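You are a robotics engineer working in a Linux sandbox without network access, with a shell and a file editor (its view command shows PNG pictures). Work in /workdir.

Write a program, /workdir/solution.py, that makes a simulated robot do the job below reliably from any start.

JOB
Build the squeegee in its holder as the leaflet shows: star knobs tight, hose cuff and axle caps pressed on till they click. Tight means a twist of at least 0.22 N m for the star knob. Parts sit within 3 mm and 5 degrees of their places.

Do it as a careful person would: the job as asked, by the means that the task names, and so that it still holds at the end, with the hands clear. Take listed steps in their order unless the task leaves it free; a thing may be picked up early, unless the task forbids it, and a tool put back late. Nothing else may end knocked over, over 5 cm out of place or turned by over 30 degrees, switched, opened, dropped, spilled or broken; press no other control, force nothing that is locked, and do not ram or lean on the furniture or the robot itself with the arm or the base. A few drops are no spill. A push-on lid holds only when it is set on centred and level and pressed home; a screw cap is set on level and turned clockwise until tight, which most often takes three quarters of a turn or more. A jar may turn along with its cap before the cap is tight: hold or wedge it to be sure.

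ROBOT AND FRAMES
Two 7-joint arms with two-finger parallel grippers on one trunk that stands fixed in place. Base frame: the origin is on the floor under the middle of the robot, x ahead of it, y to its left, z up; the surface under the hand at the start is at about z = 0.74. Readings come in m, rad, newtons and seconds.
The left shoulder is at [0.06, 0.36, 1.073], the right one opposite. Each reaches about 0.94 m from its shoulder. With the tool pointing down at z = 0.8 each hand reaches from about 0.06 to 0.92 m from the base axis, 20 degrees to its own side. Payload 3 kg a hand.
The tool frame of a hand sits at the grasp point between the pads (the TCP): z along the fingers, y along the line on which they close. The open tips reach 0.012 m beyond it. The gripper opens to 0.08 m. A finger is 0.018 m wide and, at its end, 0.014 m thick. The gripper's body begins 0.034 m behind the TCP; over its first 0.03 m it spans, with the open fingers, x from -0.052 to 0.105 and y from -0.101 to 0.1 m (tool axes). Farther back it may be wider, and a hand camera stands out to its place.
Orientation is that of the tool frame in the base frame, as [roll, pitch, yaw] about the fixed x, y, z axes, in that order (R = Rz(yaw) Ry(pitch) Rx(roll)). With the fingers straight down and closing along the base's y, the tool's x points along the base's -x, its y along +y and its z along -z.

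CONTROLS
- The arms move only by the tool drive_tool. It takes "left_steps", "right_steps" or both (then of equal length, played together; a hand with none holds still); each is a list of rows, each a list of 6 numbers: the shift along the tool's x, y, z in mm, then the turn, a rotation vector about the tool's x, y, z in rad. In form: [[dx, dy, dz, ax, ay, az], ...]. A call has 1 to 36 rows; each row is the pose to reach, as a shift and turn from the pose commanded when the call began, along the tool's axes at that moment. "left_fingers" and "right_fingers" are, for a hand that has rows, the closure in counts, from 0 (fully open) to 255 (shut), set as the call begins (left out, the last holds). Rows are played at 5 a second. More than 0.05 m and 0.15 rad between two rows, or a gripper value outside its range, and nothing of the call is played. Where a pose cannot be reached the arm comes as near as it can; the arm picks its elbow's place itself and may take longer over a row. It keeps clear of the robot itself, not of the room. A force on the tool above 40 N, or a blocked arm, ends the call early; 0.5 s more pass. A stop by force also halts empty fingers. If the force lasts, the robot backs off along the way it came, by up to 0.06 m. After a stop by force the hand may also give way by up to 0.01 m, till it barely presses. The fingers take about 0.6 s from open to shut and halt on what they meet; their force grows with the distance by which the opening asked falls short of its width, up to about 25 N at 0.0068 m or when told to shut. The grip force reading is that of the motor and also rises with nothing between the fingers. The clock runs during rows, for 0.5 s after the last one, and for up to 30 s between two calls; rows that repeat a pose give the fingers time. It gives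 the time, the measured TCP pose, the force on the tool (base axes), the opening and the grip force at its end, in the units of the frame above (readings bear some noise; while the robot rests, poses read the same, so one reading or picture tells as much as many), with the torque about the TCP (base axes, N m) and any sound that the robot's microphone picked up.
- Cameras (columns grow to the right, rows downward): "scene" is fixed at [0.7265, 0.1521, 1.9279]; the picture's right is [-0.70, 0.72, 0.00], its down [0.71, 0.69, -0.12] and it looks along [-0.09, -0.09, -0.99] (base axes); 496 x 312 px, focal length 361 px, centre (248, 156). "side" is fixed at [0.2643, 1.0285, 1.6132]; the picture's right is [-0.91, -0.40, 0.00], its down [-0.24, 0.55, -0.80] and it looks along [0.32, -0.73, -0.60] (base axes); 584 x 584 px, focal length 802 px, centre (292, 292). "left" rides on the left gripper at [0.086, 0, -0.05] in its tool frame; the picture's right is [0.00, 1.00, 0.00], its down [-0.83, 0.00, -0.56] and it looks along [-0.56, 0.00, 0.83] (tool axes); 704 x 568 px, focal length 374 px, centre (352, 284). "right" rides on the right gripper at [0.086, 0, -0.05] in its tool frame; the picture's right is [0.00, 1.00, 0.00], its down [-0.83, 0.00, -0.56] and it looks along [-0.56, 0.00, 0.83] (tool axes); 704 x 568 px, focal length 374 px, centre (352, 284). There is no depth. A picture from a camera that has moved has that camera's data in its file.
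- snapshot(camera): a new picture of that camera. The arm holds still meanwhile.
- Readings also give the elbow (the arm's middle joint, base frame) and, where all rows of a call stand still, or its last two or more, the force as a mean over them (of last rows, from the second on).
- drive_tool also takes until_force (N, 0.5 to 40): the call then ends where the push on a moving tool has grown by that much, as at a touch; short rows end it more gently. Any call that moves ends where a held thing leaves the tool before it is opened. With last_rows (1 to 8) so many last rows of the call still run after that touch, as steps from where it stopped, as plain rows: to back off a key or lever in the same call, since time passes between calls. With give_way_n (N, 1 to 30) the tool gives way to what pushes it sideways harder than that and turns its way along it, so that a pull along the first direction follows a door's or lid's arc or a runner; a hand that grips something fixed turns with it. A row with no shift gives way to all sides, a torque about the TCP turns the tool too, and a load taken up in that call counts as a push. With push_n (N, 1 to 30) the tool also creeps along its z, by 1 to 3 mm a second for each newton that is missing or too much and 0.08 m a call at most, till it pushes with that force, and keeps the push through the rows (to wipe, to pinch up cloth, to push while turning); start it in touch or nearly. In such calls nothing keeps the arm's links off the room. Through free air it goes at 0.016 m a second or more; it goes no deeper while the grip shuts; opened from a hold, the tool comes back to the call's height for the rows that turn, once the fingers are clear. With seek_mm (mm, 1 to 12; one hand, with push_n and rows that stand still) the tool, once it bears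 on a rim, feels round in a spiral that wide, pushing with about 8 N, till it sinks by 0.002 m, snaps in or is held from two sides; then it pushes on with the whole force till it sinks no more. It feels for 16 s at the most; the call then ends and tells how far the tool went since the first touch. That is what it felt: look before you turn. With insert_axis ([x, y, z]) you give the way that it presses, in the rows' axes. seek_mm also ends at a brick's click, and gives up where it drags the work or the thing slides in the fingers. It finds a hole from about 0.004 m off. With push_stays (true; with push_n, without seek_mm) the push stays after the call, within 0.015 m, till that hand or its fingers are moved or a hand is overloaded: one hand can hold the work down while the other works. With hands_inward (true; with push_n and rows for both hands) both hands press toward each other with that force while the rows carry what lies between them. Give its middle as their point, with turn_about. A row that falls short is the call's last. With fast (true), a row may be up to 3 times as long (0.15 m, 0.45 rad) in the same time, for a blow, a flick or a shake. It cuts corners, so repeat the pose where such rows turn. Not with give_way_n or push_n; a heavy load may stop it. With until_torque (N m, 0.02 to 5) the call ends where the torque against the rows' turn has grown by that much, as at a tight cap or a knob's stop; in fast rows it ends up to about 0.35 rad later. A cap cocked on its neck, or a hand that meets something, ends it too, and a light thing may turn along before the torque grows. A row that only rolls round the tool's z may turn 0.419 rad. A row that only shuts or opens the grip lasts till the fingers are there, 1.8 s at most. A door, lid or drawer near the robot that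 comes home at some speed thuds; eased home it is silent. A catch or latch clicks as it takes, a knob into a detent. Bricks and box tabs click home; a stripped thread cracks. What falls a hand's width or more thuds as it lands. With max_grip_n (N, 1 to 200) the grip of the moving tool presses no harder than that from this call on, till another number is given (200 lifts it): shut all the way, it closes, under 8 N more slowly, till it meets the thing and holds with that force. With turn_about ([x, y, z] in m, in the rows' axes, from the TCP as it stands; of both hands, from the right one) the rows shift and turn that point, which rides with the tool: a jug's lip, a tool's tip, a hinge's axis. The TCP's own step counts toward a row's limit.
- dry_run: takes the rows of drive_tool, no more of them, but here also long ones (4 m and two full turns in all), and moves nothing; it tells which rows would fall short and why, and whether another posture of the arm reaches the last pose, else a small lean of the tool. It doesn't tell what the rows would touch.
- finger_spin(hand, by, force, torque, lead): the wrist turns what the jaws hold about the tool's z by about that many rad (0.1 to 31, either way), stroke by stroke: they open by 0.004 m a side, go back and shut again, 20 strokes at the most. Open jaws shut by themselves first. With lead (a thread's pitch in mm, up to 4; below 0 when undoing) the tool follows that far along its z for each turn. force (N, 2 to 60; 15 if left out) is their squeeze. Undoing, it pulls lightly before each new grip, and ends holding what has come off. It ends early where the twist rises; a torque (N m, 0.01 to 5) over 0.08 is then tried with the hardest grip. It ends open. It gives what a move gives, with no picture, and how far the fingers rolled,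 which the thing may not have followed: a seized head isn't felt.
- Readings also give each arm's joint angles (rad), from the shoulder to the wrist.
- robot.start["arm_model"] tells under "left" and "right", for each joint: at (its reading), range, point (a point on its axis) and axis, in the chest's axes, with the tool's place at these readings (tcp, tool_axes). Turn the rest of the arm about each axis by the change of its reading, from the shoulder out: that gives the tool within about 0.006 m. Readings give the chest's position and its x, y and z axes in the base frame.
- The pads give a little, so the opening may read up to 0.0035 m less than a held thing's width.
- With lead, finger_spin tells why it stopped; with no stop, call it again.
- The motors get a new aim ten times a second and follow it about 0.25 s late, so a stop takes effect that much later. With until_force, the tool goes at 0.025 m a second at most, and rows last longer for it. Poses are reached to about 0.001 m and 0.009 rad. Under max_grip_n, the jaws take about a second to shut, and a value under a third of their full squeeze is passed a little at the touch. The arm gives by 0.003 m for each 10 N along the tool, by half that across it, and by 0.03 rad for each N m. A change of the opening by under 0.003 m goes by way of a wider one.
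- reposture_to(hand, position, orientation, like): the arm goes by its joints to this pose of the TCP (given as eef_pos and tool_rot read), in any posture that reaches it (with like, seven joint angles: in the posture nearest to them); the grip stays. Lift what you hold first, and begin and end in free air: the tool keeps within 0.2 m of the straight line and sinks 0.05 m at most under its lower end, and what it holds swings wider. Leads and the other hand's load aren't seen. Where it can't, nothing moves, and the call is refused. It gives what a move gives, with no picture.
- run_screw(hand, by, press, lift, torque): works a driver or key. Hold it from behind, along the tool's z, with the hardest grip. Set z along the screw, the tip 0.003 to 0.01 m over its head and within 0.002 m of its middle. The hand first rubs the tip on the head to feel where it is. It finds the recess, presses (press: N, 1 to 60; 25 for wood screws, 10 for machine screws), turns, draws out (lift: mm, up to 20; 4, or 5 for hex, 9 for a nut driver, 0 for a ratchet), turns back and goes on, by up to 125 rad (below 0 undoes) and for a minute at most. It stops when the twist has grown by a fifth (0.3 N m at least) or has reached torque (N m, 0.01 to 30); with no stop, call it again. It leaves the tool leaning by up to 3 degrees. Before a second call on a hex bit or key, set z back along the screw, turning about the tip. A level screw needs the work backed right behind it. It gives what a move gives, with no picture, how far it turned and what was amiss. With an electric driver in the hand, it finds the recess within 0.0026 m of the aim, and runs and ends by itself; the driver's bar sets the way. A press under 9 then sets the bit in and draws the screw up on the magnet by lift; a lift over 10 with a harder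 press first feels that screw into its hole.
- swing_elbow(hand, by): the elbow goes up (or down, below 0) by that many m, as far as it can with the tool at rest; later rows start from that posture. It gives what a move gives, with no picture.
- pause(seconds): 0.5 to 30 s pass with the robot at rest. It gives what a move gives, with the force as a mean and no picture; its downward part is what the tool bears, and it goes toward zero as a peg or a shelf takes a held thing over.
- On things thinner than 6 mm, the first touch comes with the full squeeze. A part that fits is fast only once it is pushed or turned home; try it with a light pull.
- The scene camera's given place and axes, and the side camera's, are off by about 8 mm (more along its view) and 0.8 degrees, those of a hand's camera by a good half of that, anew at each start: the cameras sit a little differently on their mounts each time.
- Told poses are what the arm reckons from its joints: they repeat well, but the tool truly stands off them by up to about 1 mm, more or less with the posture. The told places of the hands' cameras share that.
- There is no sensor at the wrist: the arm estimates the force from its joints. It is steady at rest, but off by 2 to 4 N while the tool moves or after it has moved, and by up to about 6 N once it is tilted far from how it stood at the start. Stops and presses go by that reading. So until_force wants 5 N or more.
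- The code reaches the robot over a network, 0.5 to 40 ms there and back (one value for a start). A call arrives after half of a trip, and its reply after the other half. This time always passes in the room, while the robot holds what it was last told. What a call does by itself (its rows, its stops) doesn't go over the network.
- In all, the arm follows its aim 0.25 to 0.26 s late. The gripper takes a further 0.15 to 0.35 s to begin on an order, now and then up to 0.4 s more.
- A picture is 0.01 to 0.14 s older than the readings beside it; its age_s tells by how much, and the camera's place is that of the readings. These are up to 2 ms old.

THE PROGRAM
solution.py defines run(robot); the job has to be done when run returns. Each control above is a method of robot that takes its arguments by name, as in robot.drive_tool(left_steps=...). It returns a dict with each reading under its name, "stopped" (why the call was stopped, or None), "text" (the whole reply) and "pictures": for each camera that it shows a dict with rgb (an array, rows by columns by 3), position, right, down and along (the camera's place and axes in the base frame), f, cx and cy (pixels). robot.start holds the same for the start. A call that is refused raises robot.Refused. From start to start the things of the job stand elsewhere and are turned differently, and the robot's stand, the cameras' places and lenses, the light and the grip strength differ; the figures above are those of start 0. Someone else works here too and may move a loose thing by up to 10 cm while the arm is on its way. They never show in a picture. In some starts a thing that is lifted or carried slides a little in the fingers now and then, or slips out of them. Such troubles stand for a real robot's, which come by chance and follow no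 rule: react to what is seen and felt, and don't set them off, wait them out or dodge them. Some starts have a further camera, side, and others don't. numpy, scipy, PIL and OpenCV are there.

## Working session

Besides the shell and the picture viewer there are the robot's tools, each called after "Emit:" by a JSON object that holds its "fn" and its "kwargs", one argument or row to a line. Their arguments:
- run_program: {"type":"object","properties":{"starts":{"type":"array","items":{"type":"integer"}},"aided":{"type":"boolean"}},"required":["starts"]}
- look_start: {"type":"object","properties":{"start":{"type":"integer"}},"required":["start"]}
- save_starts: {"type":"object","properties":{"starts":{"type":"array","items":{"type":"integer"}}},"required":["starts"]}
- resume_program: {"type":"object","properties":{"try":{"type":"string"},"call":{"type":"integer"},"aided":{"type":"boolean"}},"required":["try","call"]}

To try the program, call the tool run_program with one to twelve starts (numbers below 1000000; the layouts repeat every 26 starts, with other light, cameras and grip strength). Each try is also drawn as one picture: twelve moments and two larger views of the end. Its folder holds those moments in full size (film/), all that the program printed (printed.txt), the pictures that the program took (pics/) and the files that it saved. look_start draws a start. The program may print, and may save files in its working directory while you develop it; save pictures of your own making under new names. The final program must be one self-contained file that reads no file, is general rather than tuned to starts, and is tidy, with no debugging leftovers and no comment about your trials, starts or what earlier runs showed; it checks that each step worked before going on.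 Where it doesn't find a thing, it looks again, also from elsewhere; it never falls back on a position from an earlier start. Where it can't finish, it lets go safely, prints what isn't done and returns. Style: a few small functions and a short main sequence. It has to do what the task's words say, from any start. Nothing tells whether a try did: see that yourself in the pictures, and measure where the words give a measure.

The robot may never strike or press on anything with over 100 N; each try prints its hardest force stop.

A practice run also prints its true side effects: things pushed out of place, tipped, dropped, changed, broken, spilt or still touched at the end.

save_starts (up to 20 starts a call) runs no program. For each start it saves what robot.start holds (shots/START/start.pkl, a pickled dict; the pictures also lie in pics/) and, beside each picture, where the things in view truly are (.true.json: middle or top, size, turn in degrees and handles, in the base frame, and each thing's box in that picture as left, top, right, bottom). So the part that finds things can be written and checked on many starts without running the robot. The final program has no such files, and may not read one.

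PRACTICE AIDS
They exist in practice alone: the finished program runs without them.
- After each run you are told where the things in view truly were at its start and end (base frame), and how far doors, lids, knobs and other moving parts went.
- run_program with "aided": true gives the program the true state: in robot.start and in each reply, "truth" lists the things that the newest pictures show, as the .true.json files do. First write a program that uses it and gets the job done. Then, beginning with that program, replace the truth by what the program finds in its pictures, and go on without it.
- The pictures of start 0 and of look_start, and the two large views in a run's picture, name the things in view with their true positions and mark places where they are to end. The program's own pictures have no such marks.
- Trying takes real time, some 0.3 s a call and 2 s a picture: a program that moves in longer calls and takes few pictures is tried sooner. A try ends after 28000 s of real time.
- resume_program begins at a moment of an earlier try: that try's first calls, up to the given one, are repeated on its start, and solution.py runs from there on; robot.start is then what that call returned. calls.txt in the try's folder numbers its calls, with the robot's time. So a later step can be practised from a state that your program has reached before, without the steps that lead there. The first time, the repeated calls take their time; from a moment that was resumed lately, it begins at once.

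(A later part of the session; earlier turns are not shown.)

```bash
cd /workdir && ls runs/027_start84 runs/026_start5 | head -60; cat runs/027_start84/printed.txt | head -40
```

```text
runs/026_start5:
calls.txt
film
film.png
layout.pkl
log.pkl
pics
printed.txt
solution.py
state_1028.pkl
state_105.pkl
state_271.pkl
state_35.pkl
state_37.pkl
state_52.pkl
state_775.pkl
state_794.pkl
state_811.pkl
state_830.pkl
state_848.pkl
state_868.pkl
state_891.pkl
state_907.pkl
state_923.pkl
state_942.pkl
state_958.pkl
state_977.pkl
trace.txt

runs/027_start84:
calls.txt
film
film.png
log.pkl
pics
printed.txt
solution.py
trace.txt
real s 226 cpu 2
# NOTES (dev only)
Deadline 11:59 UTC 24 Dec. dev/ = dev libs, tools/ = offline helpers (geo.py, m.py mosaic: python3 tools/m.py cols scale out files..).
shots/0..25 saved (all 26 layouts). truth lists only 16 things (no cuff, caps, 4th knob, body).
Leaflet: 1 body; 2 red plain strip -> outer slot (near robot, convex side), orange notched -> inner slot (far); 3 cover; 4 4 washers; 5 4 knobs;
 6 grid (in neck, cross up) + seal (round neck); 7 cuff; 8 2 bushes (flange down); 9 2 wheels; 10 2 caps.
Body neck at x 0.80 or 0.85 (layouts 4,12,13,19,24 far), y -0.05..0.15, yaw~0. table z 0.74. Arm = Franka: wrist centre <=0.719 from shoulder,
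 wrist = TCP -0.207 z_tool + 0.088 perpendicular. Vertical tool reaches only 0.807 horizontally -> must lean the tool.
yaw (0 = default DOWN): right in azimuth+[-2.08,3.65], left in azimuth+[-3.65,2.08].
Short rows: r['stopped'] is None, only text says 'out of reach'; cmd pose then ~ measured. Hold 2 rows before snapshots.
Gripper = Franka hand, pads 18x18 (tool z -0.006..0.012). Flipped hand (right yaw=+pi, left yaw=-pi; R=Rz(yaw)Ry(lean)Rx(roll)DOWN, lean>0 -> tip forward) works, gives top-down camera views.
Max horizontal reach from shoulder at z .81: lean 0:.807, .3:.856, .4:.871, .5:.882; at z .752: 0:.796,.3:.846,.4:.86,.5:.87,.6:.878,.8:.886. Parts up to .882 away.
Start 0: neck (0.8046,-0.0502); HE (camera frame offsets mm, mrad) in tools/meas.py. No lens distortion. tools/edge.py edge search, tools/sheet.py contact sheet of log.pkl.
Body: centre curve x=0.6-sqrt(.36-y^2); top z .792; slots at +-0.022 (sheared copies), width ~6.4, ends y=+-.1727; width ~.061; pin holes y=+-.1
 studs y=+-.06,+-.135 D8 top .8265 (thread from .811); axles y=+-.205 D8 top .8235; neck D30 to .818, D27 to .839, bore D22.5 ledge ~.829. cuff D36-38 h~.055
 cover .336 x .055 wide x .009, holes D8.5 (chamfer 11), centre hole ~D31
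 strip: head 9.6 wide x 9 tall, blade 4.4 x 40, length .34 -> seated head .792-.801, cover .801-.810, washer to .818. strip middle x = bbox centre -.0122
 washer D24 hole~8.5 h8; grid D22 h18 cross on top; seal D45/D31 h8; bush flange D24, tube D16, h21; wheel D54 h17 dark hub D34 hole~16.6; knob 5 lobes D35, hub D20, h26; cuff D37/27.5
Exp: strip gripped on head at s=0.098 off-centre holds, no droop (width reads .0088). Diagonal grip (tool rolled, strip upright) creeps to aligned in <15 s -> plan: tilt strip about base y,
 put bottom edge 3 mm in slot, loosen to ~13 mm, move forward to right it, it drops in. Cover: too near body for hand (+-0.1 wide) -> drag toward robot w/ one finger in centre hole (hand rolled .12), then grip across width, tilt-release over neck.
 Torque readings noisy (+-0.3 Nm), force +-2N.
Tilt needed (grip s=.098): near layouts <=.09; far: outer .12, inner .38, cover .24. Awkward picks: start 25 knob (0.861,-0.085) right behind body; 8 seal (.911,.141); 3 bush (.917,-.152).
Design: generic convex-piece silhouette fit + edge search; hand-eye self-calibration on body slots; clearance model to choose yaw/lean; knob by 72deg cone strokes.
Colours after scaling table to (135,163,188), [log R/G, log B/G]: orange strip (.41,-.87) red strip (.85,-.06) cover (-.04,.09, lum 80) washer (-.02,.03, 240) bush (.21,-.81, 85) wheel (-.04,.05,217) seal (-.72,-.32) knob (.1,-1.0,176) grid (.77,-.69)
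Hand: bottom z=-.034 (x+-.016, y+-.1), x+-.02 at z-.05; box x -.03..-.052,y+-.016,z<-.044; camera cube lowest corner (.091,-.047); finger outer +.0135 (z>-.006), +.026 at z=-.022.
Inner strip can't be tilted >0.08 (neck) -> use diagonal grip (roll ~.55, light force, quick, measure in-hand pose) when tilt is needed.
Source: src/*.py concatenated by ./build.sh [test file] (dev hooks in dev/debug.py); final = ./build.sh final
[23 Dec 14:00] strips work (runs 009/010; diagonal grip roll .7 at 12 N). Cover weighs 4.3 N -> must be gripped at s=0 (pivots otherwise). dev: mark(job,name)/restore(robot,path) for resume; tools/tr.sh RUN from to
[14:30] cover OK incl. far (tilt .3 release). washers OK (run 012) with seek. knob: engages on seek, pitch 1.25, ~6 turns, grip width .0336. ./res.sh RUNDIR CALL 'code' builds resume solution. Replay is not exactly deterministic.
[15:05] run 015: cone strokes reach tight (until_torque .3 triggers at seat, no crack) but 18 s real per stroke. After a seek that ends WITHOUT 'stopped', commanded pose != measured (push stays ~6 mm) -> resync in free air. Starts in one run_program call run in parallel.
[15:25] shuffle drive (pads rubbing) rocks the body, slow. Roll-only strokes with lean: tilt torque .6-1 Nm, 3.9 s/stroke, no real-time gain. Sim is ~3-5x slower than sim time once a knob is on. Keep cone strokes. Knob can slide 3 mm/tilt 5deg in fingers (still went on).
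```

```bash
cd /workdir && for s in 5 10 15; do echo == $s; grep -E 'FALLEN|DROPPED|PRINT' runs/026_start$s/trace.txt | cut -c1-330; done
```

```text
== 5
[144 c65 v22 258] PRINT Setback: the notched rubber strip did not enter its slot.
[183 c84 v25 315] PRINT Setback: the notched rubber strip did not enter its slot.
[302 c141 v35 472] DROPPED hose cuff [ 0.7763 -0.4085]
[322 c152 v37 499] PRINT Setback the right hand was stopped: stopped in row 10 (right hand): the force on the tool passed its limit at 40 N (the readings are from after the stop); the commanded pose is now the measured one
[363 c173 v39 562] DROPPED star knob [0.9013 0.5373]
[386 c186 v41 596] DROPPED star knob [0.6642 0.5731]
[390 c187 v41 600] PRINT Setback the left hand was stopped: out of reach
[410 c199 v42 629] DROPPED star knob [ 0.6545 -0.0905]
[431 c212 v44 660] DROPPED debris grid [ 0.7162 -0.0666]
[460 c227 v46 704] DROPPED flanged bush [ 0.6891 -0.3002]
[487 c242 v48 741] DROPPED flanged bush [0.7586 0.5236]
[515 c256 v50 783] DROPPED axle cap [ 0.878  -0.1874]
[538 c269 v52 822] DROPPED axle cap [0.5698 0.3598]
[608 c302 v65 931] FALLEN [('bush', 1.8, 711, 500, 1.0), ('knob', 3.1, 725, 596, 0.71), ('knob', 1.0, 899, 539, 0.72), ('knob', 3.1, 601, -55, 0.69), ('cuff', 1.6, 796, -412, 0.86), ('cap', 3.1, 918, -180, 0.74)] 16
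[716 c350 v79 1073] FALLEN [('knob', 3.1, 725, 595, 0.72), ('knob', 1.0, 899, 538, 0.77), ('knob', 3.1, 601, -55, 0.75), ('cap', 3.1, 917, -180, 0.79), ('cuff', 1.6, 796, -412, 0.7)] 16
[853 c399 v93 1222] FALLEN [('knob', 1.0, 899, 538, 0.73), ('knob', 3.1, 600, -56, 0.71), ('cuff', 1.6, 796, -412, 0.84), ('cap', 3.1, 917, -180, 0.76)] 16
[957 c444 v106 1326] FALLEN [('knob', 3.1, 601, -56, 0.8), ('cuff', 1.6, 796, -412, 0.8), ('cap', 3.1, 917, -179, 0.71)] 16
[1110 c491 v120 1533] FALLEN [('knob', 1.0, 668, -96, 0.92), ('cap', 3.1, 917, -180, 0.79), ('cuff', 1.6, 796, -413, 0.73)] 16
[1210 c535 v133 1644] FALLEN [('cap', 3.1, 917, -180, 0.87), ('cuff', 1.6, 796, -413, 0.81)] 16
[1326 c583 v147 1766] FALLEN [('cap', 1.6, 682, -59, 0.65), ('knob', 1.0, 629, 55, 0.59), ('cuff', 1.6, 796, -413, 0.8)] 16
[1349 c593 v148 1792] PRINT Setback: the fingers struck something by the axle cap.
[1437 c631 v161 1880] FALLEN [('cap', 1.6, 681, -60, 0.78), ('knob', 1.0, 629, 55, 0.6), ('cuff', 1.6, 796, -413, 0.69)] 16
[1550 c680 v175 1998] FALLEN [('knob', 1.0, 628, 55, 0.62), ('cuff', 1.6, 796, -413, 0.84)] 16
[1656 c727 v188 2116] FALLEN [('cuff', 1.6, 796, -413, 0.86)] 16
[1763 c775 v202 2211] FALLEN [] 16
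[2294 c1059 v261 2971] PRINT Setback: no axle cap was found.
[2361 c1091 v273 3032] PRINT Setback: no axle cap was found.
[2433 c1124 v285 3093] PRINT Setback: no axle cap was found.
[2500 c1156 v297 3154] PRINT Setback: no axle cap was found.
[2571 c1189 v309 3215] PRINT Setback: no axle cap was found.
[2642 c1222 v321 3276] PRINT Setback: no axle cap was found.
[2715 c1255 v333 3337] PRINT Setback: no axle cap was found.
[2787 c1288 v345 3402] PRINT Setback: no axle cap was found.
[2791 c1289 v345 3403] PRINT Not done: axle cap
[2791 c1289 v345 3404] PRINT real s 3403 cpu 476
== 10
[111 c47 v17 200] PRINT Setback: the left hand was stopped: stopped in row 4 (left hand): the held thing left the tool; the commanded pose is now the measured one.
[264 c120 v33 397] DROPPED hose cuff [ 0.9192 -0.1914]
[287 c133 v35 427] DROPPED star knob [ 0.6544 -0.4551]
[316 c148 v37 469] DROPPED star knob [0.8763 0.3338]
[342 c162 v39 502] DROPPED star knob [ 0.614  -0.2582]
[371 c177 v41 542] DROPPED star knob [0.5985 0.2869]
[396 c191 v43 576] DROPPED debris grid [ 0.6999 -0.3647]
[424 c206 v45 614] DROPPED flanged bush [0.706  0.3609]
[446 c219 v47 644] DROPPED flanged bush [ 0.6334 -0.1662]
[476 c233 v49 683] DROPPED axle cap [ 0.6083 -0.3256]
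[500 c248 v53 718] PRINT Setback a axle cap is not where it was
[540 c265 v58 773] PRINT Setback: the left hand was stopped: out of reach.
[579 c279 v62 822] PRINT Setback: the left hand was stopped: out of reach.
[617 c293 v66 868] PRINT Setback: the left hand was stopped: out of reach.
[655 c307 v70 910] PRINT Setback: the left hand was stopped: out of reach.
[694 c321 v74 955] PRINT Setback: the left hand was stopped: out of reach.
[732 c335 v78 996] PRINT Setback: the left hand was stopped: out of reach.
[771 c349 v82 1034] PRINT Setback: the left hand was stopped: out of reach.
[810 c363 v86 1068] PRINT Setback: the left hand was stopped: out of reach.
[1095 c521 v111 1455] PRINT Setback: the left hand was stopped: out of reach.
[1133 c535 v115 1492] PRINT Setback: the left hand was stopped: out of reach.
[1172 c549 v119 1531] PRINT Setback: the left hand was stopped: out of reach.
[1211 c563 v123 1564] PRINT Setback: the left hand was stopped: out of reach.
[1249 c577 v127 1597] PRINT Setback: the left hand was stopped: out of reach.
[1287 c591 v131 1628] PRINT Setback: the left hand was stopped: out of reach.
[1325 c605 v135 1660] PRINT Setback: the left hand was stopped: out of reach.
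[1363 c619 v139 1695] PRINT Setback: the left hand was stopped: out of reach.
[1370 c621 v139 1700] PRINT Not done: flanged bush, flanged bush, bumper wheel, bumper wheel, axle cap, axle cap
[1370 c621 v139 1700] PRINT real s 1700 cpu 147
== 15
[254 c113 v31 401] DROPPED hose cuff [ 0.7393 -0.4324]
[275 c125 v33 433] DROPPED star knob [ 0.6682 -0.3846]
[302 c139 v35 469] DROPPED star knob [ 0.6661 -0.5095]
[327 c153 v37 507] DROPPED star knob [0.8606 0.3293]
[351 c167 v39 541] DROPPED star knob [0.8321 0.2472]
[378 c182 v41 577] DROPPED debris grid [ 0.6132 -0.5484]
[381 c183 v41 580] PRINT Setback the right hand was stopped: out of reach
[403 c196 v42 608] DROPPED flanged bush [0.6715 0.3005]
[425 c209 v44 640] DROPPED flanged bush [ 0.5656 -0.1577]
[454 c224 v46 680] DROPPED axle cap [ 0.8884 -0.3691]
[479 c238 v48 716] DROPPED axle cap [0.5917 0.1589]
[523 c256 v54 779] PRINT Setback: the right hand was stopped: out of reach.
[570 c274 v59 844] PRINT Setback: the right hand was stopped: out of reach.
[611 c291 v64 892] PRINT Setback: the right hand was stopped: out of reach.
[658 c309 v69 950] PRINT Setback: the right hand was stopped: out of reach.
[700 c326 v74 996] PRINT Setback: the right hand was stopped: out of reach.
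[747 c344 v79 1044] PRINT Setback: the right hand was stopped: out of reach.
[795 c362 v84 1091] PRINT Setback: the right hand was stopped: out of reach.
[842 c380 v89 1128] PRINT Setback: the right hand was stopped: out of reach.
[1122 c532 v114 1550] PRINT Setback: the right hand was stopped: out of reach.
[1168 c550 v119 1591] PRINT Setback: the right hand was stopped: out of reach.
[1213 c568 v124 1629] PRINT Setback: the right hand was stopped: out of reach.
[1259 c586 v129 1669] PRINT Setback: the right hand was stopped: out of reach.
[1305 c604 v134 1715] PRINT Setback: the right hand was stopped: out of reach.
[1353 c622 v139 1757] PRINT Setback: the right hand was stopped: out of reach.
[1398 c640 v144 1800] PRINT Setback: the right hand was stopped: out of reach.
[1438 c657 v149 1841] PRINT Setback: the right hand was stopped: out of reach.
[1446 c659 v149 1846] PRINT Not done: flanged bush, flanged bush, bumper wheel, bumper wheel, axle cap, axle cap
[1446 c659 v149 1846] PRINT real s 1846 cpu 164
```

```bash
cd /workdir && grep -n -B16 -m1 'PRINT Setback: the left hand was stopped: out of reach' runs/026_start10/trace.txt | cut -c1-330; echo; grep -n -B12 -m1 'PRINT Setback: the right hand was stopped: out of reach' runs/026_start15/trace.txt | cut -c1-330
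```

```text
276-[500 c247 v52 715] l approach>trim 2   p [0.8625, 0.4114, 0.8027] miss [-0.1, 0.5, 0.9, -0.1, -3.0, 2.1] F [1.6, 0.8, -2.4] T [0.15, -0.03, 0.04] w 0.0382 0.1 
277-[500 c248 v53 718] PRINT Setback a axle cap is not where it was
278-[502 c249 v53 720] l let_go>grip 1 w>0.0462 {'max_grip_n': 200} p [0.8624, 0.4111, 0.8026] miss [-0.2, 0.2, 0.8, -0.1, -3.0, 2.1] F [2.1, -0.1, -3.2] T [0.2, -0.05, 0.1] w 0.0462 0.1 
279-[504 c250 v53 722] l let_go>go 4   p [0.8622, 0.4104, 0.8522] miss [-0.4, -0.5, 0.4, 0.0, -1.0, 2.2] F [1.3, 0.9, -2.9] T [0.08, -0.11, -0.02] w 0.0462 0.0 
280-[506 c251 v53 724] l travel>go 8 w>0.0800  p [0.8809, 0.4126, 0.9406] miss [-0.4, 0.1, 0.2, 1.5, 0.0, 2.6] F [-0.1, 0.9, 0.4] T [0.02, -0.07, 0.09] w 0.0801 0.0 
281-[506 c252 v54 728] STEP 3 stand
282-[506 c252 v54 728] MARK before 3 stand 252
283-[509 c253 v54 731] l travel>go 10 w>0.0800  p [0.6325, 0.3499, 0.9406] miss [-0.5, -0.3, 0.2, 1.5, -1.0, 3.6] F [0.8, -0.4, -2.4] T [0.21, -0.01, 0.05] w 0.0801 0.0 
284-[513 c255 v55 737] l travel>go 10   p [0.6786, 0.5092, 1.0002] miss [-1.5, -1.0, 0.2, -1.9, 0.0, 3.1] F [-0.6, -0.3, -0.2] T [0.03, 0.03, -0.09] w 0.0801 0.0 
285-[516 c256 v55 740] r travel>go 11 w>0.0800  p [0.6302, -0.2497, 0.9402] miss [-0.1, 0.1, -0.2, -1.5, -1.0, -3.6] F [-0.5, 2.1, 0.3] T [-0.26, -0.07, 0.03] w 0.0796 0.0 
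286-[519 c258 v56 745] r travel>go 11   p [0.6795, -0.5097, 0.9997] miss [-0.6, 0.1, -0.3, -4.6, -0.8, -0.1] F [-0.7, 2.6, 0.8] T [-0.23, -0.1, -0.01] w 0.0796 0.1 
287-[523 c259 v56 749] l travel>go 14 w>0.0800  p [0.6325, 0.1102, 0.9396] miss [0.6, -0.0, -0.8, 1.5, -1.0, 5.6] F [0.4, -1.2, -1.7] T [0.1, 0.0, 0.01] w 0.0801 0.0 
288-[527 c261 v57 756] l travel>go 14   p [0.6823, 0.5105, 1.0004] miss [2.2, 0.3, 0.4, 0.0, -1.2, -9.7] F [-0.5, -1.3, 0.4] T [0.27, 0.04, -0.06] w 0.0801 0.1 
289-[531 c262 v57 760] r travel>go 16 w>0.0800  p [0.6312, -0.0095, 0.9397] miss [-0.2, 0.3, -0.7, 1.5, -1.0, 2.6] F [-0.5, -0.4, 0.9] T [0.0, 0.06, -0.06] w 0.0796 0.0 
290-[536 c264 v58 768] r travel>go 16   p [0.6797, -0.5095, 1.0001] miss [-0.4, 0.3, 0.1, -3.0, 1.8, 1.9] F [-1.0, 2.3, -0.5] T [-0.3, -0.07, -0.05] w 0.0796 0.0 
291-[540 c265 v58 773] l travel>go 12 w>0.0800  p [0.3802, 0.4729, 0.942] miss [6.1, -2.2, 1.6, -0.4, 4.0, 18.8] F [0.3, 2.2, -0.5] T [-0.01, -0.06, -0.06] w 0.0801 0.1 left hand out of reach, approached as far as the arm can: row 9 (row 9: the arm would meet the robot's body; short by 0.006 m and 0.017 rad)
292:[540 c265 v58 773] PRINT Setback: the left hand was stopped: out of reach.

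254-[483 c240 v49 723] MARK before 3 stand 240
255-[486 c241 v49 727] l travel>go 8 w>0.0800  p [0.6323, 0.2504, 0.9403] miss [-0.2, 0.2, -0.1, -1.5, -5.0, -0.6] F [-1.6, -0.4, -2.1] T [-0.18, -0.18, -0.24] w 0.0801 0.1 
256-[490 c243 v50 735] l travel>go 11   p [0.6802, 0.5101, 1.0008] miss [0.0, 0.0, 0.8, -3.5, -1.0, 0.7] F [-0.8, 0.2, -2.2] T [-0.26, -0.02, -0.16] w 0.0801 0.0 
257-[493 c244 v50 739] r travel>go 10 w>0.0800  p [0.6324, -0.3494, 0.9409] miss [0.2, 0.4, 0.5, 5.2, 4.0, 0.2] F [-0.4, -1.1, 0.3] T [0.0, 0.14, 0.43] w 0.0801 0.0 
258-[496 c246 v51 745] r travel>go 10   p [0.68, -0.5097, 1.0008] miss [-0.2, 0.2, 0.8, 4.6, 0.8, 1.3] F [0.1, -1.1, -0.1] T [0.05, -0.09, 0.25] w 0.0801 0.0 
259-[500 c247 v51 748] l travel>go 16 w>0.0800  p [0.6323, 0.0098, 0.9409] miss [-0.1, -0.4, 0.5, -1.5, -3.0, 3.4] F [-1.6, -0.7, -1.3] T [0.06, -0.03, 0.02] w 0.0801 0.1 
260-[504 c249 v52 755] l travel>go 16   p [0.68, 0.5101, 1.0003] miss [-0.2, 0.0, 0.3, -0.0, 1.2, -0.5] F [-1.6, -0.1, -1.9] T [-0.09, -0.02, -0.05] w 0.0801 0.0 
261-[508 c250 v52 758] r travel>go 14 w>0.0800  p [0.6323, -0.1094, 0.9407] miss [-0.0, 0.4, 0.3, -0.5, -1.0, -5.2] F [-0.4, -1.2, -1.6] T [0.01, 0.04, 0.32] w 0.0801 0.1 
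262-[512 c252 v53 765] r travel>go 14   p [0.6796, -0.5098, 1.0009] miss [-0.6, 0.1, 0.9, 0.3, -2.5, 2.9] F [-0.6, -0.6, -0.5] T [-0.17, 0.12, 0.13] w 0.0801 0.0 
263-[515 c253 v53 768] l travel>go 10 w>0.0800  p [0.6326, 0.4704, 0.9413] miss [-0.1, 0.2, 0.9, 3.3, -3.0, -0.6] F [-2.3, 0.2, -1.6] T [-0.1, -0.2, 0.06] w 0.0801 0.0 
264-[518 c255 v54 774] l travel>go 10   p [0.6801, 0.5099, 1.0003] miss [-0.1, -0.2, 0.3, -2.6, -6.3, -1.7] F [-1.1, 0.7, -0.2] T [-0.26, -0.22, -0.09] w 0.0801 0.0 
265-[523 c256 v54 779] r travel>go 11 w>0.0800  p [0.3811, -0.4737, 0.9421] miss [8.0, 1.0, 1.7, -1.4, 9.0, -15.6] F [1.0, -0.3, -0.7] T [-0.14, 0.13, 0.26] w 0.0801 0.1 right hand out of reach, approached as far as the arm can: row 8 (row 8: the arm would meet the robot's body; short by 0.007 m and 0.017 rad)
266:[523 c256 v54 779] PRINT Setback: the right hand was stopped: out of reach.
```

```bash
cd /workdir && grep -E 'ONBODY|STEP|PRINT|SIGHT|fit body|NOT SEATED' runs/026_start66/trace.txt | cut -c1-150
```

```text
[0 c0 v-1 0] STEP 0 survey
[81 c35 v14 147] STEP 0 clear_body
[109 c47 v17 192] PRINT Setback: a thick washer is not where it was.
[149 c66 v20 262]   fit body sup 0.61 at [0.8054, 0.0511, 0.791] moved [0.2, 1.1, -0.5, 2.5, -0.9, -2.3]
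[158 c72 v21 273]   fit body sup 0.04 at [0.8053, 0.0517, 0.819] moved [0.0, -0.0, -1.6, 19.9, -3.2, -14.9]
[158 c72 v21 273]   fit body sup 0.08 at [0.8052, 0.0509, 0.8194] moved [0.1, -0.8, -1.2, -0.2, -3.8, -5.9]
[158 c72 v21 273]   fit body sup 0.06 at [0.8058, 0.0516, 0.8214] moved [0.5, -0.0, 0.8, -2.3, 1.0, 1.2]
[158 c72 v21 273]   fit body sup 0.07 at [0.8056, 0.0517, 0.8214] moved [0.3, 0.0, 0.8, 6.9, 2.0, 2.5]
[158 c72 v21 273]   fit body sup 0.08 at [0.8059, 0.0516, 0.8192] moved [0.7, -0.0, -1.3, -1.1, -4.8, -2.6]
[158 c72 v21 273]   fit body sup 0.13 at [0.8061, 0.0516, 0.82] moved [0.8, -0.0, -0.6, -43.8, -6.4, -7.2]
[158 c72 v21 273]   fit body sup 0.12 at [0.8057, 0.0518, 0.8203] moved [0.4, 0.1, -0.3, -118.4, -7.6, 33.5]
[158 c72 v21 273]   fit body sup 0.20 at [0.806, 0.0517, 0.8203] moved [0.7, 0.0, -0.2, -36.9, -1.4, 7.7]
[158 c72 v21 273]   fit body sup 0.54 at [0.8053, 0.0518, 0.8186] moved [0.0, 0.1, -2.0, -76.7, -18.8, 30.2]
[158 c72 v21 273]   fit body sup 0.62 at [0.8052, 0.0529, 0.8191] moved [-0.2, 1.1, -1.4, -42.5, -28.5, 6.5]
[158 c72 v21 273]   fit body sup 0.66 at [0.8051, 0.0528, 0.8191] moved [-0.3, 1.1, -1.5, -43.8, -35.7, -22.1]
[158 c72 v21 273]   fit body sup 0.26 at [0.8055, 0.0521, 0.8208] moved [0.2, 0.4, 0.2, 20.6, 1.7, -12.5]
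[158 c72 v21 273]   fit body sup 0.24 at [0.8047, 0.0516, 0.8195] moved [-0.7, -0.1, -1.1, -41.4, -3.3, -21.1]
[158 c72 v21 273]   fit body sup 0.11 at [0.8054, 0.0516, 0.8208] moved [0.0, -0.2, 0.2, -36.8, -0.1, -43.1]
[158 c72 v21 273]   fit body sup 0.06 at [0.805, 0.0517, 0.8198] moved [-0.3, 0.0, -0.8, -10.7, -0.3, 1.6]
[158 c72 v21 273]   fit body sup 0.05 at [0.8051, 0.0517, 0.8192] moved [-0.2, -0.0, -1.4, 3.9, 2.5, -1.1]
[158 c72 v21 273]   fit body sup 0.09 at [0.805, 0.0521, 0.8178] moved [-0.3, 0.4, -2.7, -13.9, 3.1, 18.7]
[158 c72 v21 273]   fit body sup 0.10 at [0.805, 0.0524, 0.8199] moved [-0.2, 0.7, -0.7, -0.3, -3.0, -3.2]
[158 c72 v21 273]   fit body sup 0.06 at [0.8045, 0.0518, 0.821] moved [-0.8, 0.3, 0.4, 18.5, 0.8, 5.5]
[158 c72 v21 273]   fit body sup 0.03 at [0.8048, 0.0516, 0.8181] moved [-0.5, -0.0, -2.4, 17.7, 4.8, -7.2]
[158 c72 v21 273]   fit body sup 0.01 at [0.805, 0.0516, 0.8206] moved [-0.3, -0.0, 0.0, -1.4, 0.1, -5.1]
[161 c74 v22 280]   fit body sup 0.03 at [0.7229, 0.09, 0.8208] moved [0.1, -0.0, -0.3, -1.2, 0.7, -0.4]
[161 c74 v22 280]   fit body sup 0.10 at [0.724, 0.0906, 0.82] moved [1.0, 1.0, -1.1, -35.3, 10.9, 2.0]
[161 c74 v22 280]   fit body sup 0.10 at [0.7226, 0.0899, 0.8182] moved [-0.1, -0.1, -2.9, -14.7, -10.3, -6.2]
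[161 c74 v22 280]   fit body sup 0.08 at [0.7228, 0.0904, 0.8193] moved [-0.1, 0.4, -1.8, 19.1, -3.2, -23.4]
[161 c74 v22 280]   fit body sup 0.09 at [0.7236, 0.0897, 0.8208] moved [1.0, -0.0, -0.3, -46.2, -0.6, -4.3]
[161 c74 v22 280]   fit body sup 0.09 at [0.7233, 0.0899, 0.8202] moved [0.6, -0.0, -0.9, -0.7, -1.6, -1.1]
[161 c74 v22 280]   fit body sup 0.09 at [0.7234, 0.0898, 0.8206] moved [0.7, -0.1, -0.5, -28.3, -5.4, -10.8]
[161 c74 v22 280]   fit body sup 0.22 at [0.7236, 0.09, 0.8219] moved [0.9, 0.1, 0.8, -15.4, -5.3, 25.0]
[161 c74 v22 280]   fit body sup 0.25 at [0.7236, 0.0899, 0.8207] moved [0.9, 0.0, -0.4, -56.1, -5.6, 6.1]
[161 c74 v22 280]   fit body sup 0.53 at [0.7229, 0.0903, 0.8197] moved [0.1, 0.3, -1.4, -34.4, -4.6, 18.5]
[161 c74 v22 280]   fit body sup 0.65 at [0.7223, 0.0894, 0.8205] moved [-0.3, -0.7, -0.6, 2.3, -21.6, -0.2]
[161 c74 v22 280]   fit body sup 0.45 at [0.7224, 0.0904, 0.8193] moved [-0.3, 0.4, -1.8, -64.2, 17.9, -11.8]
[161 c74 v22 280]   fit body sup 0.32 at [0.7218, 0.0899, 0.8186] moved [-0.9, -0.2, -2.5, -140.2, -7.8, -12.4]
[161 c74 v22 280]   fit body sup 0.26 at [0.7221, 0.0898, 0.8197] moved [-0.6, -0.2, -1.4, -139.3, -1.3, -38.4]
[161 c74 v22 280]   fit body sup 0.08 at [0.7225, 0.09, 0.8227] moved [-0.3, -0.0, 1.6, -62.1, 0.4, -23.4]
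[161 c74 v22 280]   fit body sup 0.07 at [0.7221, 0.09, 0.8209] moved [-0.6, 0.0, -0.2, -8.9, 0.6, 1.1]
[161 c74 v22 280]   fit body sup 0.07 at [0.722, 0.0899, 0.8209] moved [-0.8, 0.0, -0.2, -10.8, 0.6, -0.5]
[161 c74 v22 280]   fit body sup 0.09 at [0.7222, 0.0903, 0.8196] moved [-0.5, 0.3, -1.5, 17.1, 3.0, 13.7]
[161 c74 v22 280]   fit body sup 0.06 at [0.7223, 0.0907, 0.821] moved [-0.3, 0.7, -0.1, 19.6, 0.3, 11.8]
[161 c74 v22 280]   fit body sup 0.06 at [0.7221, 0.0899, 0.8205] moved [-0.7, -0.0, -0.6, 4.6, 1.9, -10.4]
[161 c74 v22 280]   fit body sup 0.01 at [0.722, 0.0899, 0.8217] moved [-0.7, -0.0, 0.6, -0.2, 0.4, -0.9]
[182 c82 v23 302] SIGHT [-82.9, 36.4, -27.2, 4.1, -3.5, -92.4]
[222 c98 v24 355] STEP 0 seat_body
[229 c101 v25 363] SIGHT [-82.9, 36.1, -26.2, 13.2, -2.1, -92.2]
[240 c104 v26 373]   fit body sup 0.61 at [0.7228, 0.0863, 0.7637] moved [0.3, 0.0, -1.6, -6.3, -2.0, 0.7]
[249 c110 v27 389]   fit body sup 0.04 at [0.7237, 0.0862, 0.8196] moved [0.6, -0.1, -1.5, 3.6, -1.8, -22.0]
[249 c110 v27 389]   fit body sup 0.02 at [0.7244, 0.086, 0.8211] moved [1.3, 0.0, 0.1, 8.9, -0.7, 1.6]
[249 c110 v27 389]   fit body sup 0.06 at [0.7241, 0.0861, 0.8196] moved [1.0, -0.0, -1.5, -43.7, -3.1, -5.0]
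[249 c110 v27 389]   fit body sup 0.02 at [0.7233, 0.0864, 0.8209] moved [0.1, 0.0, -0.2, 7.3, -0.3, 2.3]
[249 c110 v27 389]   fit body sup 0.03 at [0.7229, 0.0865, 0.821] moved [-0.3, -0.0, -0.1, 10.2, 0.8, -8.3]
[249 c110 v27 389]   fit body sup 0.07 at [0.7243, 0.0861, 0.8231] moved [1.2, -0.0, 2.1, 10.0, 2.4, -5.4]
[249 c110 v27 389]   fit body sup 0.08 at [0.7241, 0.0864, 0.8223] moved [0.9, 0.2, 1.2, -73.4, -5.8, 25.2]
[249 c110 v27 389]   fit body sup 0.17 at [0.7246, 0.0863, 0.8227] moved [1.4, 0.1, 1.6, -3.6, -2.5, 22.2]
[249 c110 v27 390]   fit body sup 0.20 at [0.7248, 0.0862, 0.8225] moved [1.6, 0.0, 1.4, -66.7, -6.6, 2.3]
[249 c110 v27 390]   fit body sup 0.35 at [0.7231, 0.0864, 0.8282] moved [-0.1, 0.0, 7.1, 22.8, 0.6, 19.3]
[249 c110 v27 390]   fit body sup 0.59 at [0.7245, 0.0863, 0.8217] moved [1.3, 0.0, 0.6, -3.6, -13.4, 3.3]
[249 c110 v27 390]   fit body sup 0.54 at [0.7245, 0.0893, 0.8214] moved [1.1, 3.0, 0.2, -7.1, -17.4, -26.5]
[249 c110 v27 390]   fit body sup 0.47 at [0.7242, 0.0877, 0.8197] moved [0.9, 1.3, -1.4, -76.7, 13.6, -38.2]
[249 c110 v27 390]   fit body sup 0.61 at [0.7242, 0.0861, 0.8201] moved [1.0, -0.4, -1.0, -94.9, 4.5, -62.6]
[249 c110 v27 390]   fit body sup 0.14 at [0.7233, 0.0863, 0.8217] moved [0.1, -0.1, 0.6, 25.2, -3.0, -32.0]
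[249 c110 v27 390]   fit body sup 0.13 at [0.7228, 0.0864, 0.822] moved [-0.4, -0.0, 0.9, -8.4, 0.2, -6.8]
[249 c110 v27 390]   fit body sup 0.09 at [0.7232, 0.086, 0.8208] moved [-0.0, -0.5, -0.2, 8.3, 2.2, 0.3]
[249 c110 v27 390]   fit body sup 0.09 at [0.7233, 0.0863, 0.8202] moved [0.1, -0.2, -0.9, -33.5, -4.2, -36.0]
[249 c110 v27 390]   fit body sup 0.12 at [0.7234, 0.0866, 0.8188] moved [0.3, 0.1, -2.3, -29.3, 7.5, -5.8]
[249 c110 v27 390]   fit body sup 0.06 at [0.7224, 0.0861, 0.82] moved [-0.8, -0.2, -1.1, -20.1, 4.3, 0.5]
[249 c110 v27 390]   fit body sup 0.04 at [0.7231, 0.0865, 0.8194] moved [-0.1, 0.1, -1.7, 0.5, 6.4, 19.8]
[253 c112 v28 395]   fit body sup 0.08 at [0.8066, 0.0484, 0.8239] moved [1.2, 0.0, 2.2, 7.8, 1.6, -12.1]
[253 c112 v28 395]   fit body sup 0.12 at [0.8058, 0.0486, 0.8207] moved [0.4, -0.0, -1.0, 13.2, -6.4, 9.7]
[253 c112 v28 395]   fit body sup 0.13 at [0.8063, 0.0485, 0.8222] moved [0.9, 0.0, 0.5, -0.5, -4.3, -4.6]
[253 c112 v28 395]   fit body sup 0.09 at [0.8064, 0.0485, 0.8228] moved [1.0, 0.0, 1.1, -13.6, 1.8, 4.5]
[253 c112 v28 395]   fit body sup 0.13 at [0.8062, 0.0486, 0.8225] moved [0.7, 0.0, 0.7, -38.3, -3.3, 9.4]
[253 c112 v28 395]   fit body sup 0.12 at [0.8061, 0.0486, 0.8225] moved [0.6, -0.0, 0.8, 8.8, -2.5, -4.4]
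[253 c112 v28 395]   fit body sup 0.16 at [0.805, 0.0488, 0.8201] moved [-0.4, -0.0, -1.6, -48.6, -8.4, 11.2]
[253 c112 v28 395]   fit body sup 0.17 at [0.8062, 0.0486, 0.8225] moved [0.8, -0.0, 0.8, 44.7, -1.6, -0.3]
[253 c112 v28 395]   fit body sup 0.55 at [0.8058, 0.0488, 0.8221] moved [0.4, 0.1, 0.4, -18.0, -2.8, 16.6]
[253 c112 v28 395]   fit body sup 0.67 at [0.8059, 0.0487, 0.8222] moved [0.4, 0.0, 0.5, 43.1, -9.6, 1.5]
[253 c112 v28 395]   fit body sup 0.57 at [0.8055, 0.0487, 0.8217] moved [0.0, -0.0, 0.0, 16.3, 6.2, -0.8]
[253 c112 v28 395]   fit body sup 0.46 at [0.8054, 0.0486, 0.8217] moved [-0.0, -0.1, -0.0, -27.9, -3.2, -20.8]
[253 c112 v28 395]   fit body sup 0.40 at [0.8053, 0.0485, 0.8216] moved [-0.2, -0.2, -0.1, -52.2, -15.4, -44.0]
[253 c112 v28 395]   fit body sup 0.28 at [0.8049, 0.0485, 0.8221] moved [-0.5, -0.2, 0.4, -114.3, -12.1, -45.4]
[253 c112 v28 395]   fit body sup 0.08 at [0.8045, 0.0486, 0.8232] moved [-1.0, -0.0, 1.5, -26.8, -0.8, -5.3]
[253 c112 v28 395]   fit body sup 0.11 at [0.805, 0.0486, 0.8222] moved [-0.4, -0.1, 0.4, -40.3, -3.4, -16.5]
[253 c112 v28 395]   fit body sup 0.08 at [0.8045, 0.0492, 0.8218] moved [-0.9, 0.6, 0.1, 3.3, -2.8, 10.3]
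[253 c112 v28 395]   fit body sup 0.07 at [0.8049, 0.0485, 0.8212] moved [-0.6, -0.1, -0.5, -33.0, -0.3, -6.1]
[253 c112 v28 395]   fit body sup 0.07 at [0.8056, 0.0487, 0.8194] moved [0.1, -0.1, -2.3, -63.9, 2.8, -11.0]
[253 c112 v28 395]   fit body sup 0.04 at [0.8057, 0.0488, 0.8201] moved [0.2, 0.0, -1.6, -2.0, 4.2, 3.7]
[253 c112 v28 395]   fit body sup 0.08 at [0.8047, 0.0484, 0.8207] moved [-0.9, -0.1, -1.0, -30.2, 3.3, 2.0]
[278 c123 v29 430] SIGHT [-0.3, -1.4, -0.2, 9.9, -1.6, 1.9]
[278 c123 v29 430] STEP 0 plain rubber strip
[303 c132 v32 468]   fit body sup 0.74 at [0.805, 0.0504, 0.7914] moved [-0.3, 0.4, -0.0, 0.0, -0.0, -0.9]
[312 c138 v33 483] ONBODY is_seated plain rubber strip 0.58 [-1.1, -0.7, -1.4, -11.1, 9.7, -0.2]
[312 c138 v33 483] STEP 1 notched rubber strip
[336 c147 v36 519]   fit body sup 0.33 at [0.8057, 0.0504, 0.7914] moved [0.4, 0.4, -0.1, 0.0, -0.0, 0.5]
[344 c153 v37 536] ONBODY is_seated notched rubber strip 0.74 [0.3, -1.8, -1.4, -6.7, -6.2, -3.9]
[344 c153 v37 536] STEP 2 clamp cover
[416 c178 v42 717] ONBODY is_seated clamp cover 0.79 [0.8, 0.9, 1.6, 6.8, 2.2, 0.1]
[416 c178 v42 717] STEP 3 thick washer
[459 c200 v45 798] ONBODY is_seated thick washer 0.93 [0.2, -0.4, 1.0, -1.1, 1.2, 23.3]
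[459 c200 v45 798] STEP 4 thick washer
[490 c220 v48 878] ONBODY is_seated thick washer 0.97 [0.2, -0.7, 1.3, 0.5, 3.2, 6.5]
[490 c220 v48 878] STEP 5 thick washer
[524 c240 v51 975] ONBODY is_seated thick washer 0.88 [-1.5, -1.1, 1.1, -0.2, 0.2, 26.9]
[524 c240 v51 975] STEP 6 thick washer
[562 c262 v54 1084] ONBODY is_seated thick washer 0.93 [-1.0, -0.7, 1.0, -4.5, -2.7, 12.0]
[562 c262 v54 1084] STEP 7 star knob
[585 c274 v56 1108] ONBODY bring thick washer 0.88 [0.0, -1.3, 0.6, 0.0, -0.0, -0.0]
[787 c346 v57 1770] ONBODY is_seated star knob 0.72 [0.3, -0.2, 1.2, -0.7, 5.5, -448.9]
[787 c346 v57 1770] STEP 8 star knob
[804 c356 v59 1787] ONBODY bring thick washer 0.87 [-0.4, -1.3, 0.6, 0.0, -0.0, -0.0]
[997 c428 v60 2304] ONBODY is_seated star knob 0.75 [0.2, -0.1, 1.1, 4.5, 3.1, -217.6]
[997 c428 v60 2304] STEP 9 star knob
[1022 c440 v62 2327] ONBODY bring thick washer 0.85 [-1.3, -1.4, 0.2, -0.0, 0.0, 0.0]
[1232 c512 v63 2884] ONBODY is_seated star knob 0.7 [-0.7, -0.6, 0.6, 13.2, -12.5, -521.0]
[1232 c512 v63 2884] STEP 10 star knob
[1248 c522 v65 2898] ONBODY bring thick washer 0.93 [-1.4, -0.6, 0.4, -0.0, 0.0, 0.0]
[1440 c594 v66 3306] ONBODY is_seated star knob 0.77 [-0.8, -0.4, 0.7, -1.7, -2.5, -99.2]
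[1440 c594 v66 3306] STEP 11 debris grid
[1476 c614 v69 3354] ONBODY is_seated debris grid 0.47 [1.3, 1.1, 7.5, -6.1, 8.5, 10.4]
[1476 c614 v69 3354] NOT SEATED debris grid
[1480 c616 v69 3358] PRINT Setback: the debris grid did not go home.
[1536 c644 v73 3433] ONBODY is_seated debris grid 0.53 [1.3, 1.2, 8.0, -6.0, 11.5, 13.6]
[1536 c644 v73 3433] NOT SEATED debris grid
[1540 c646 v73 3436] PRINT Setback: the debris grid did not go home.
[1594 c674 v77 3501] ONBODY is_seated debris grid 0.35 [1.1, 1.0, 7.4, -6.3, 6.3, -7.2]
[1594 c674 v77 3501] NOT SEATED debris grid
[1599 c676 v77 3504] PRINT Setback: the debris grid did not go home.
[1648 c703 v81 3556] ONBODY is_seated debris grid 0.46 [0.9, 0.6, 6.3, -4.5, 10.2, 29.4]
[1648 c703 v81 3556] NOT SEATED debris grid
[1652 c705 v81 3558] PRINT Setback: the debris grid did not go home.
[1704 c733 v85 3614] ONBODY is_seated debris grid 0.46 [1.0, 0.7, 6.2, -3.5, 9.4, 78.6]
[1704 c733 v85 3614] NOT SEATED debris grid
[1708 c735 v85 3618] PRINT Setback: the debris grid did not go home.
[1758 c762 v89 3679] ONBODY is_seated debris grid 0.61 [0.1, 0.2, 2.5, -4.5, 3.4, -4.2]
[1758 c762 v89 3679] STEP 12 neck seal
[1790 c780 v92 3707] ONBODY is_seated neck seal 0.85 [-0.6, -0.8, 0.8, -1.7, 3.6, 20.8]
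[1790 c780 v92 3707] STEP 13 hose cuff
[1808 c790 v94 3724] ONBODY bring neck seal 0.71 [-1.0, -0.3, 0.4, 0.0, -0.0, -0.0]
[1819 c796 v94 3743] STEP 14 flanged bush
[1844 c812 v97 3774] ONBODY is_seated flanged bush 0.67 [-1.2, -0.8, -0.0, -5.0, 2.6, -26.9]
[1844 c812 v97 3774] STEP 15 flanged bush
[1879 c833 v100 3819] ONBODY is_seated flanged bush 0.7 [-0.8, 0.4, 1.0, -0.1, 1.2, -2.5]
[1879 c833 v100 3819] STEP 16 bumper wheel
[1899 c844 v102 3833] ONBODY bring flanged bush 0.86 [-1.2, -0.3, 0.0, 0.0, -0.0, -0.0]
[1909 c851 v103 3849] ONBODY is_seated bumper wheel 0.97 [-0.3, -0.9, 0.7, 5.0, -6.7, 4.7]
[1909 c851 v103 3849] STEP 17 bumper wheel
[1931 c863 v105 3865] ONBODY bring flanged bush 0.66 [-1.2, 0.7, 0.2, -0.0, 0.0, 0.0]
[1939 c869 v106 3875] ONBODY is_seated bumper wheel 0.97 [-0.9, 0.8, 0.1, -7.5, -5.6, -2.1]
[1939 c869 v106 3875] STEP 18 axle cap
[1961 c881 v108 3889] ONBODY bring bumper wheel 0.97 [-0.7, -0.8, 0.3, 0.0, -0.0, -0.0]
[1974 c890 v108 3915] STEP 19 axle cap
[1995 c901 v110 3929] ONBODY bring bumper wheel 0.94 [-1.9, 0.3, -0.0, -0.0, 0.0, 0.0]
[2011 c911 v110 3962] PRINT The squeegee is built.
[2011 c911 v110 3962] PRINT real s 3962 cpu 102
```

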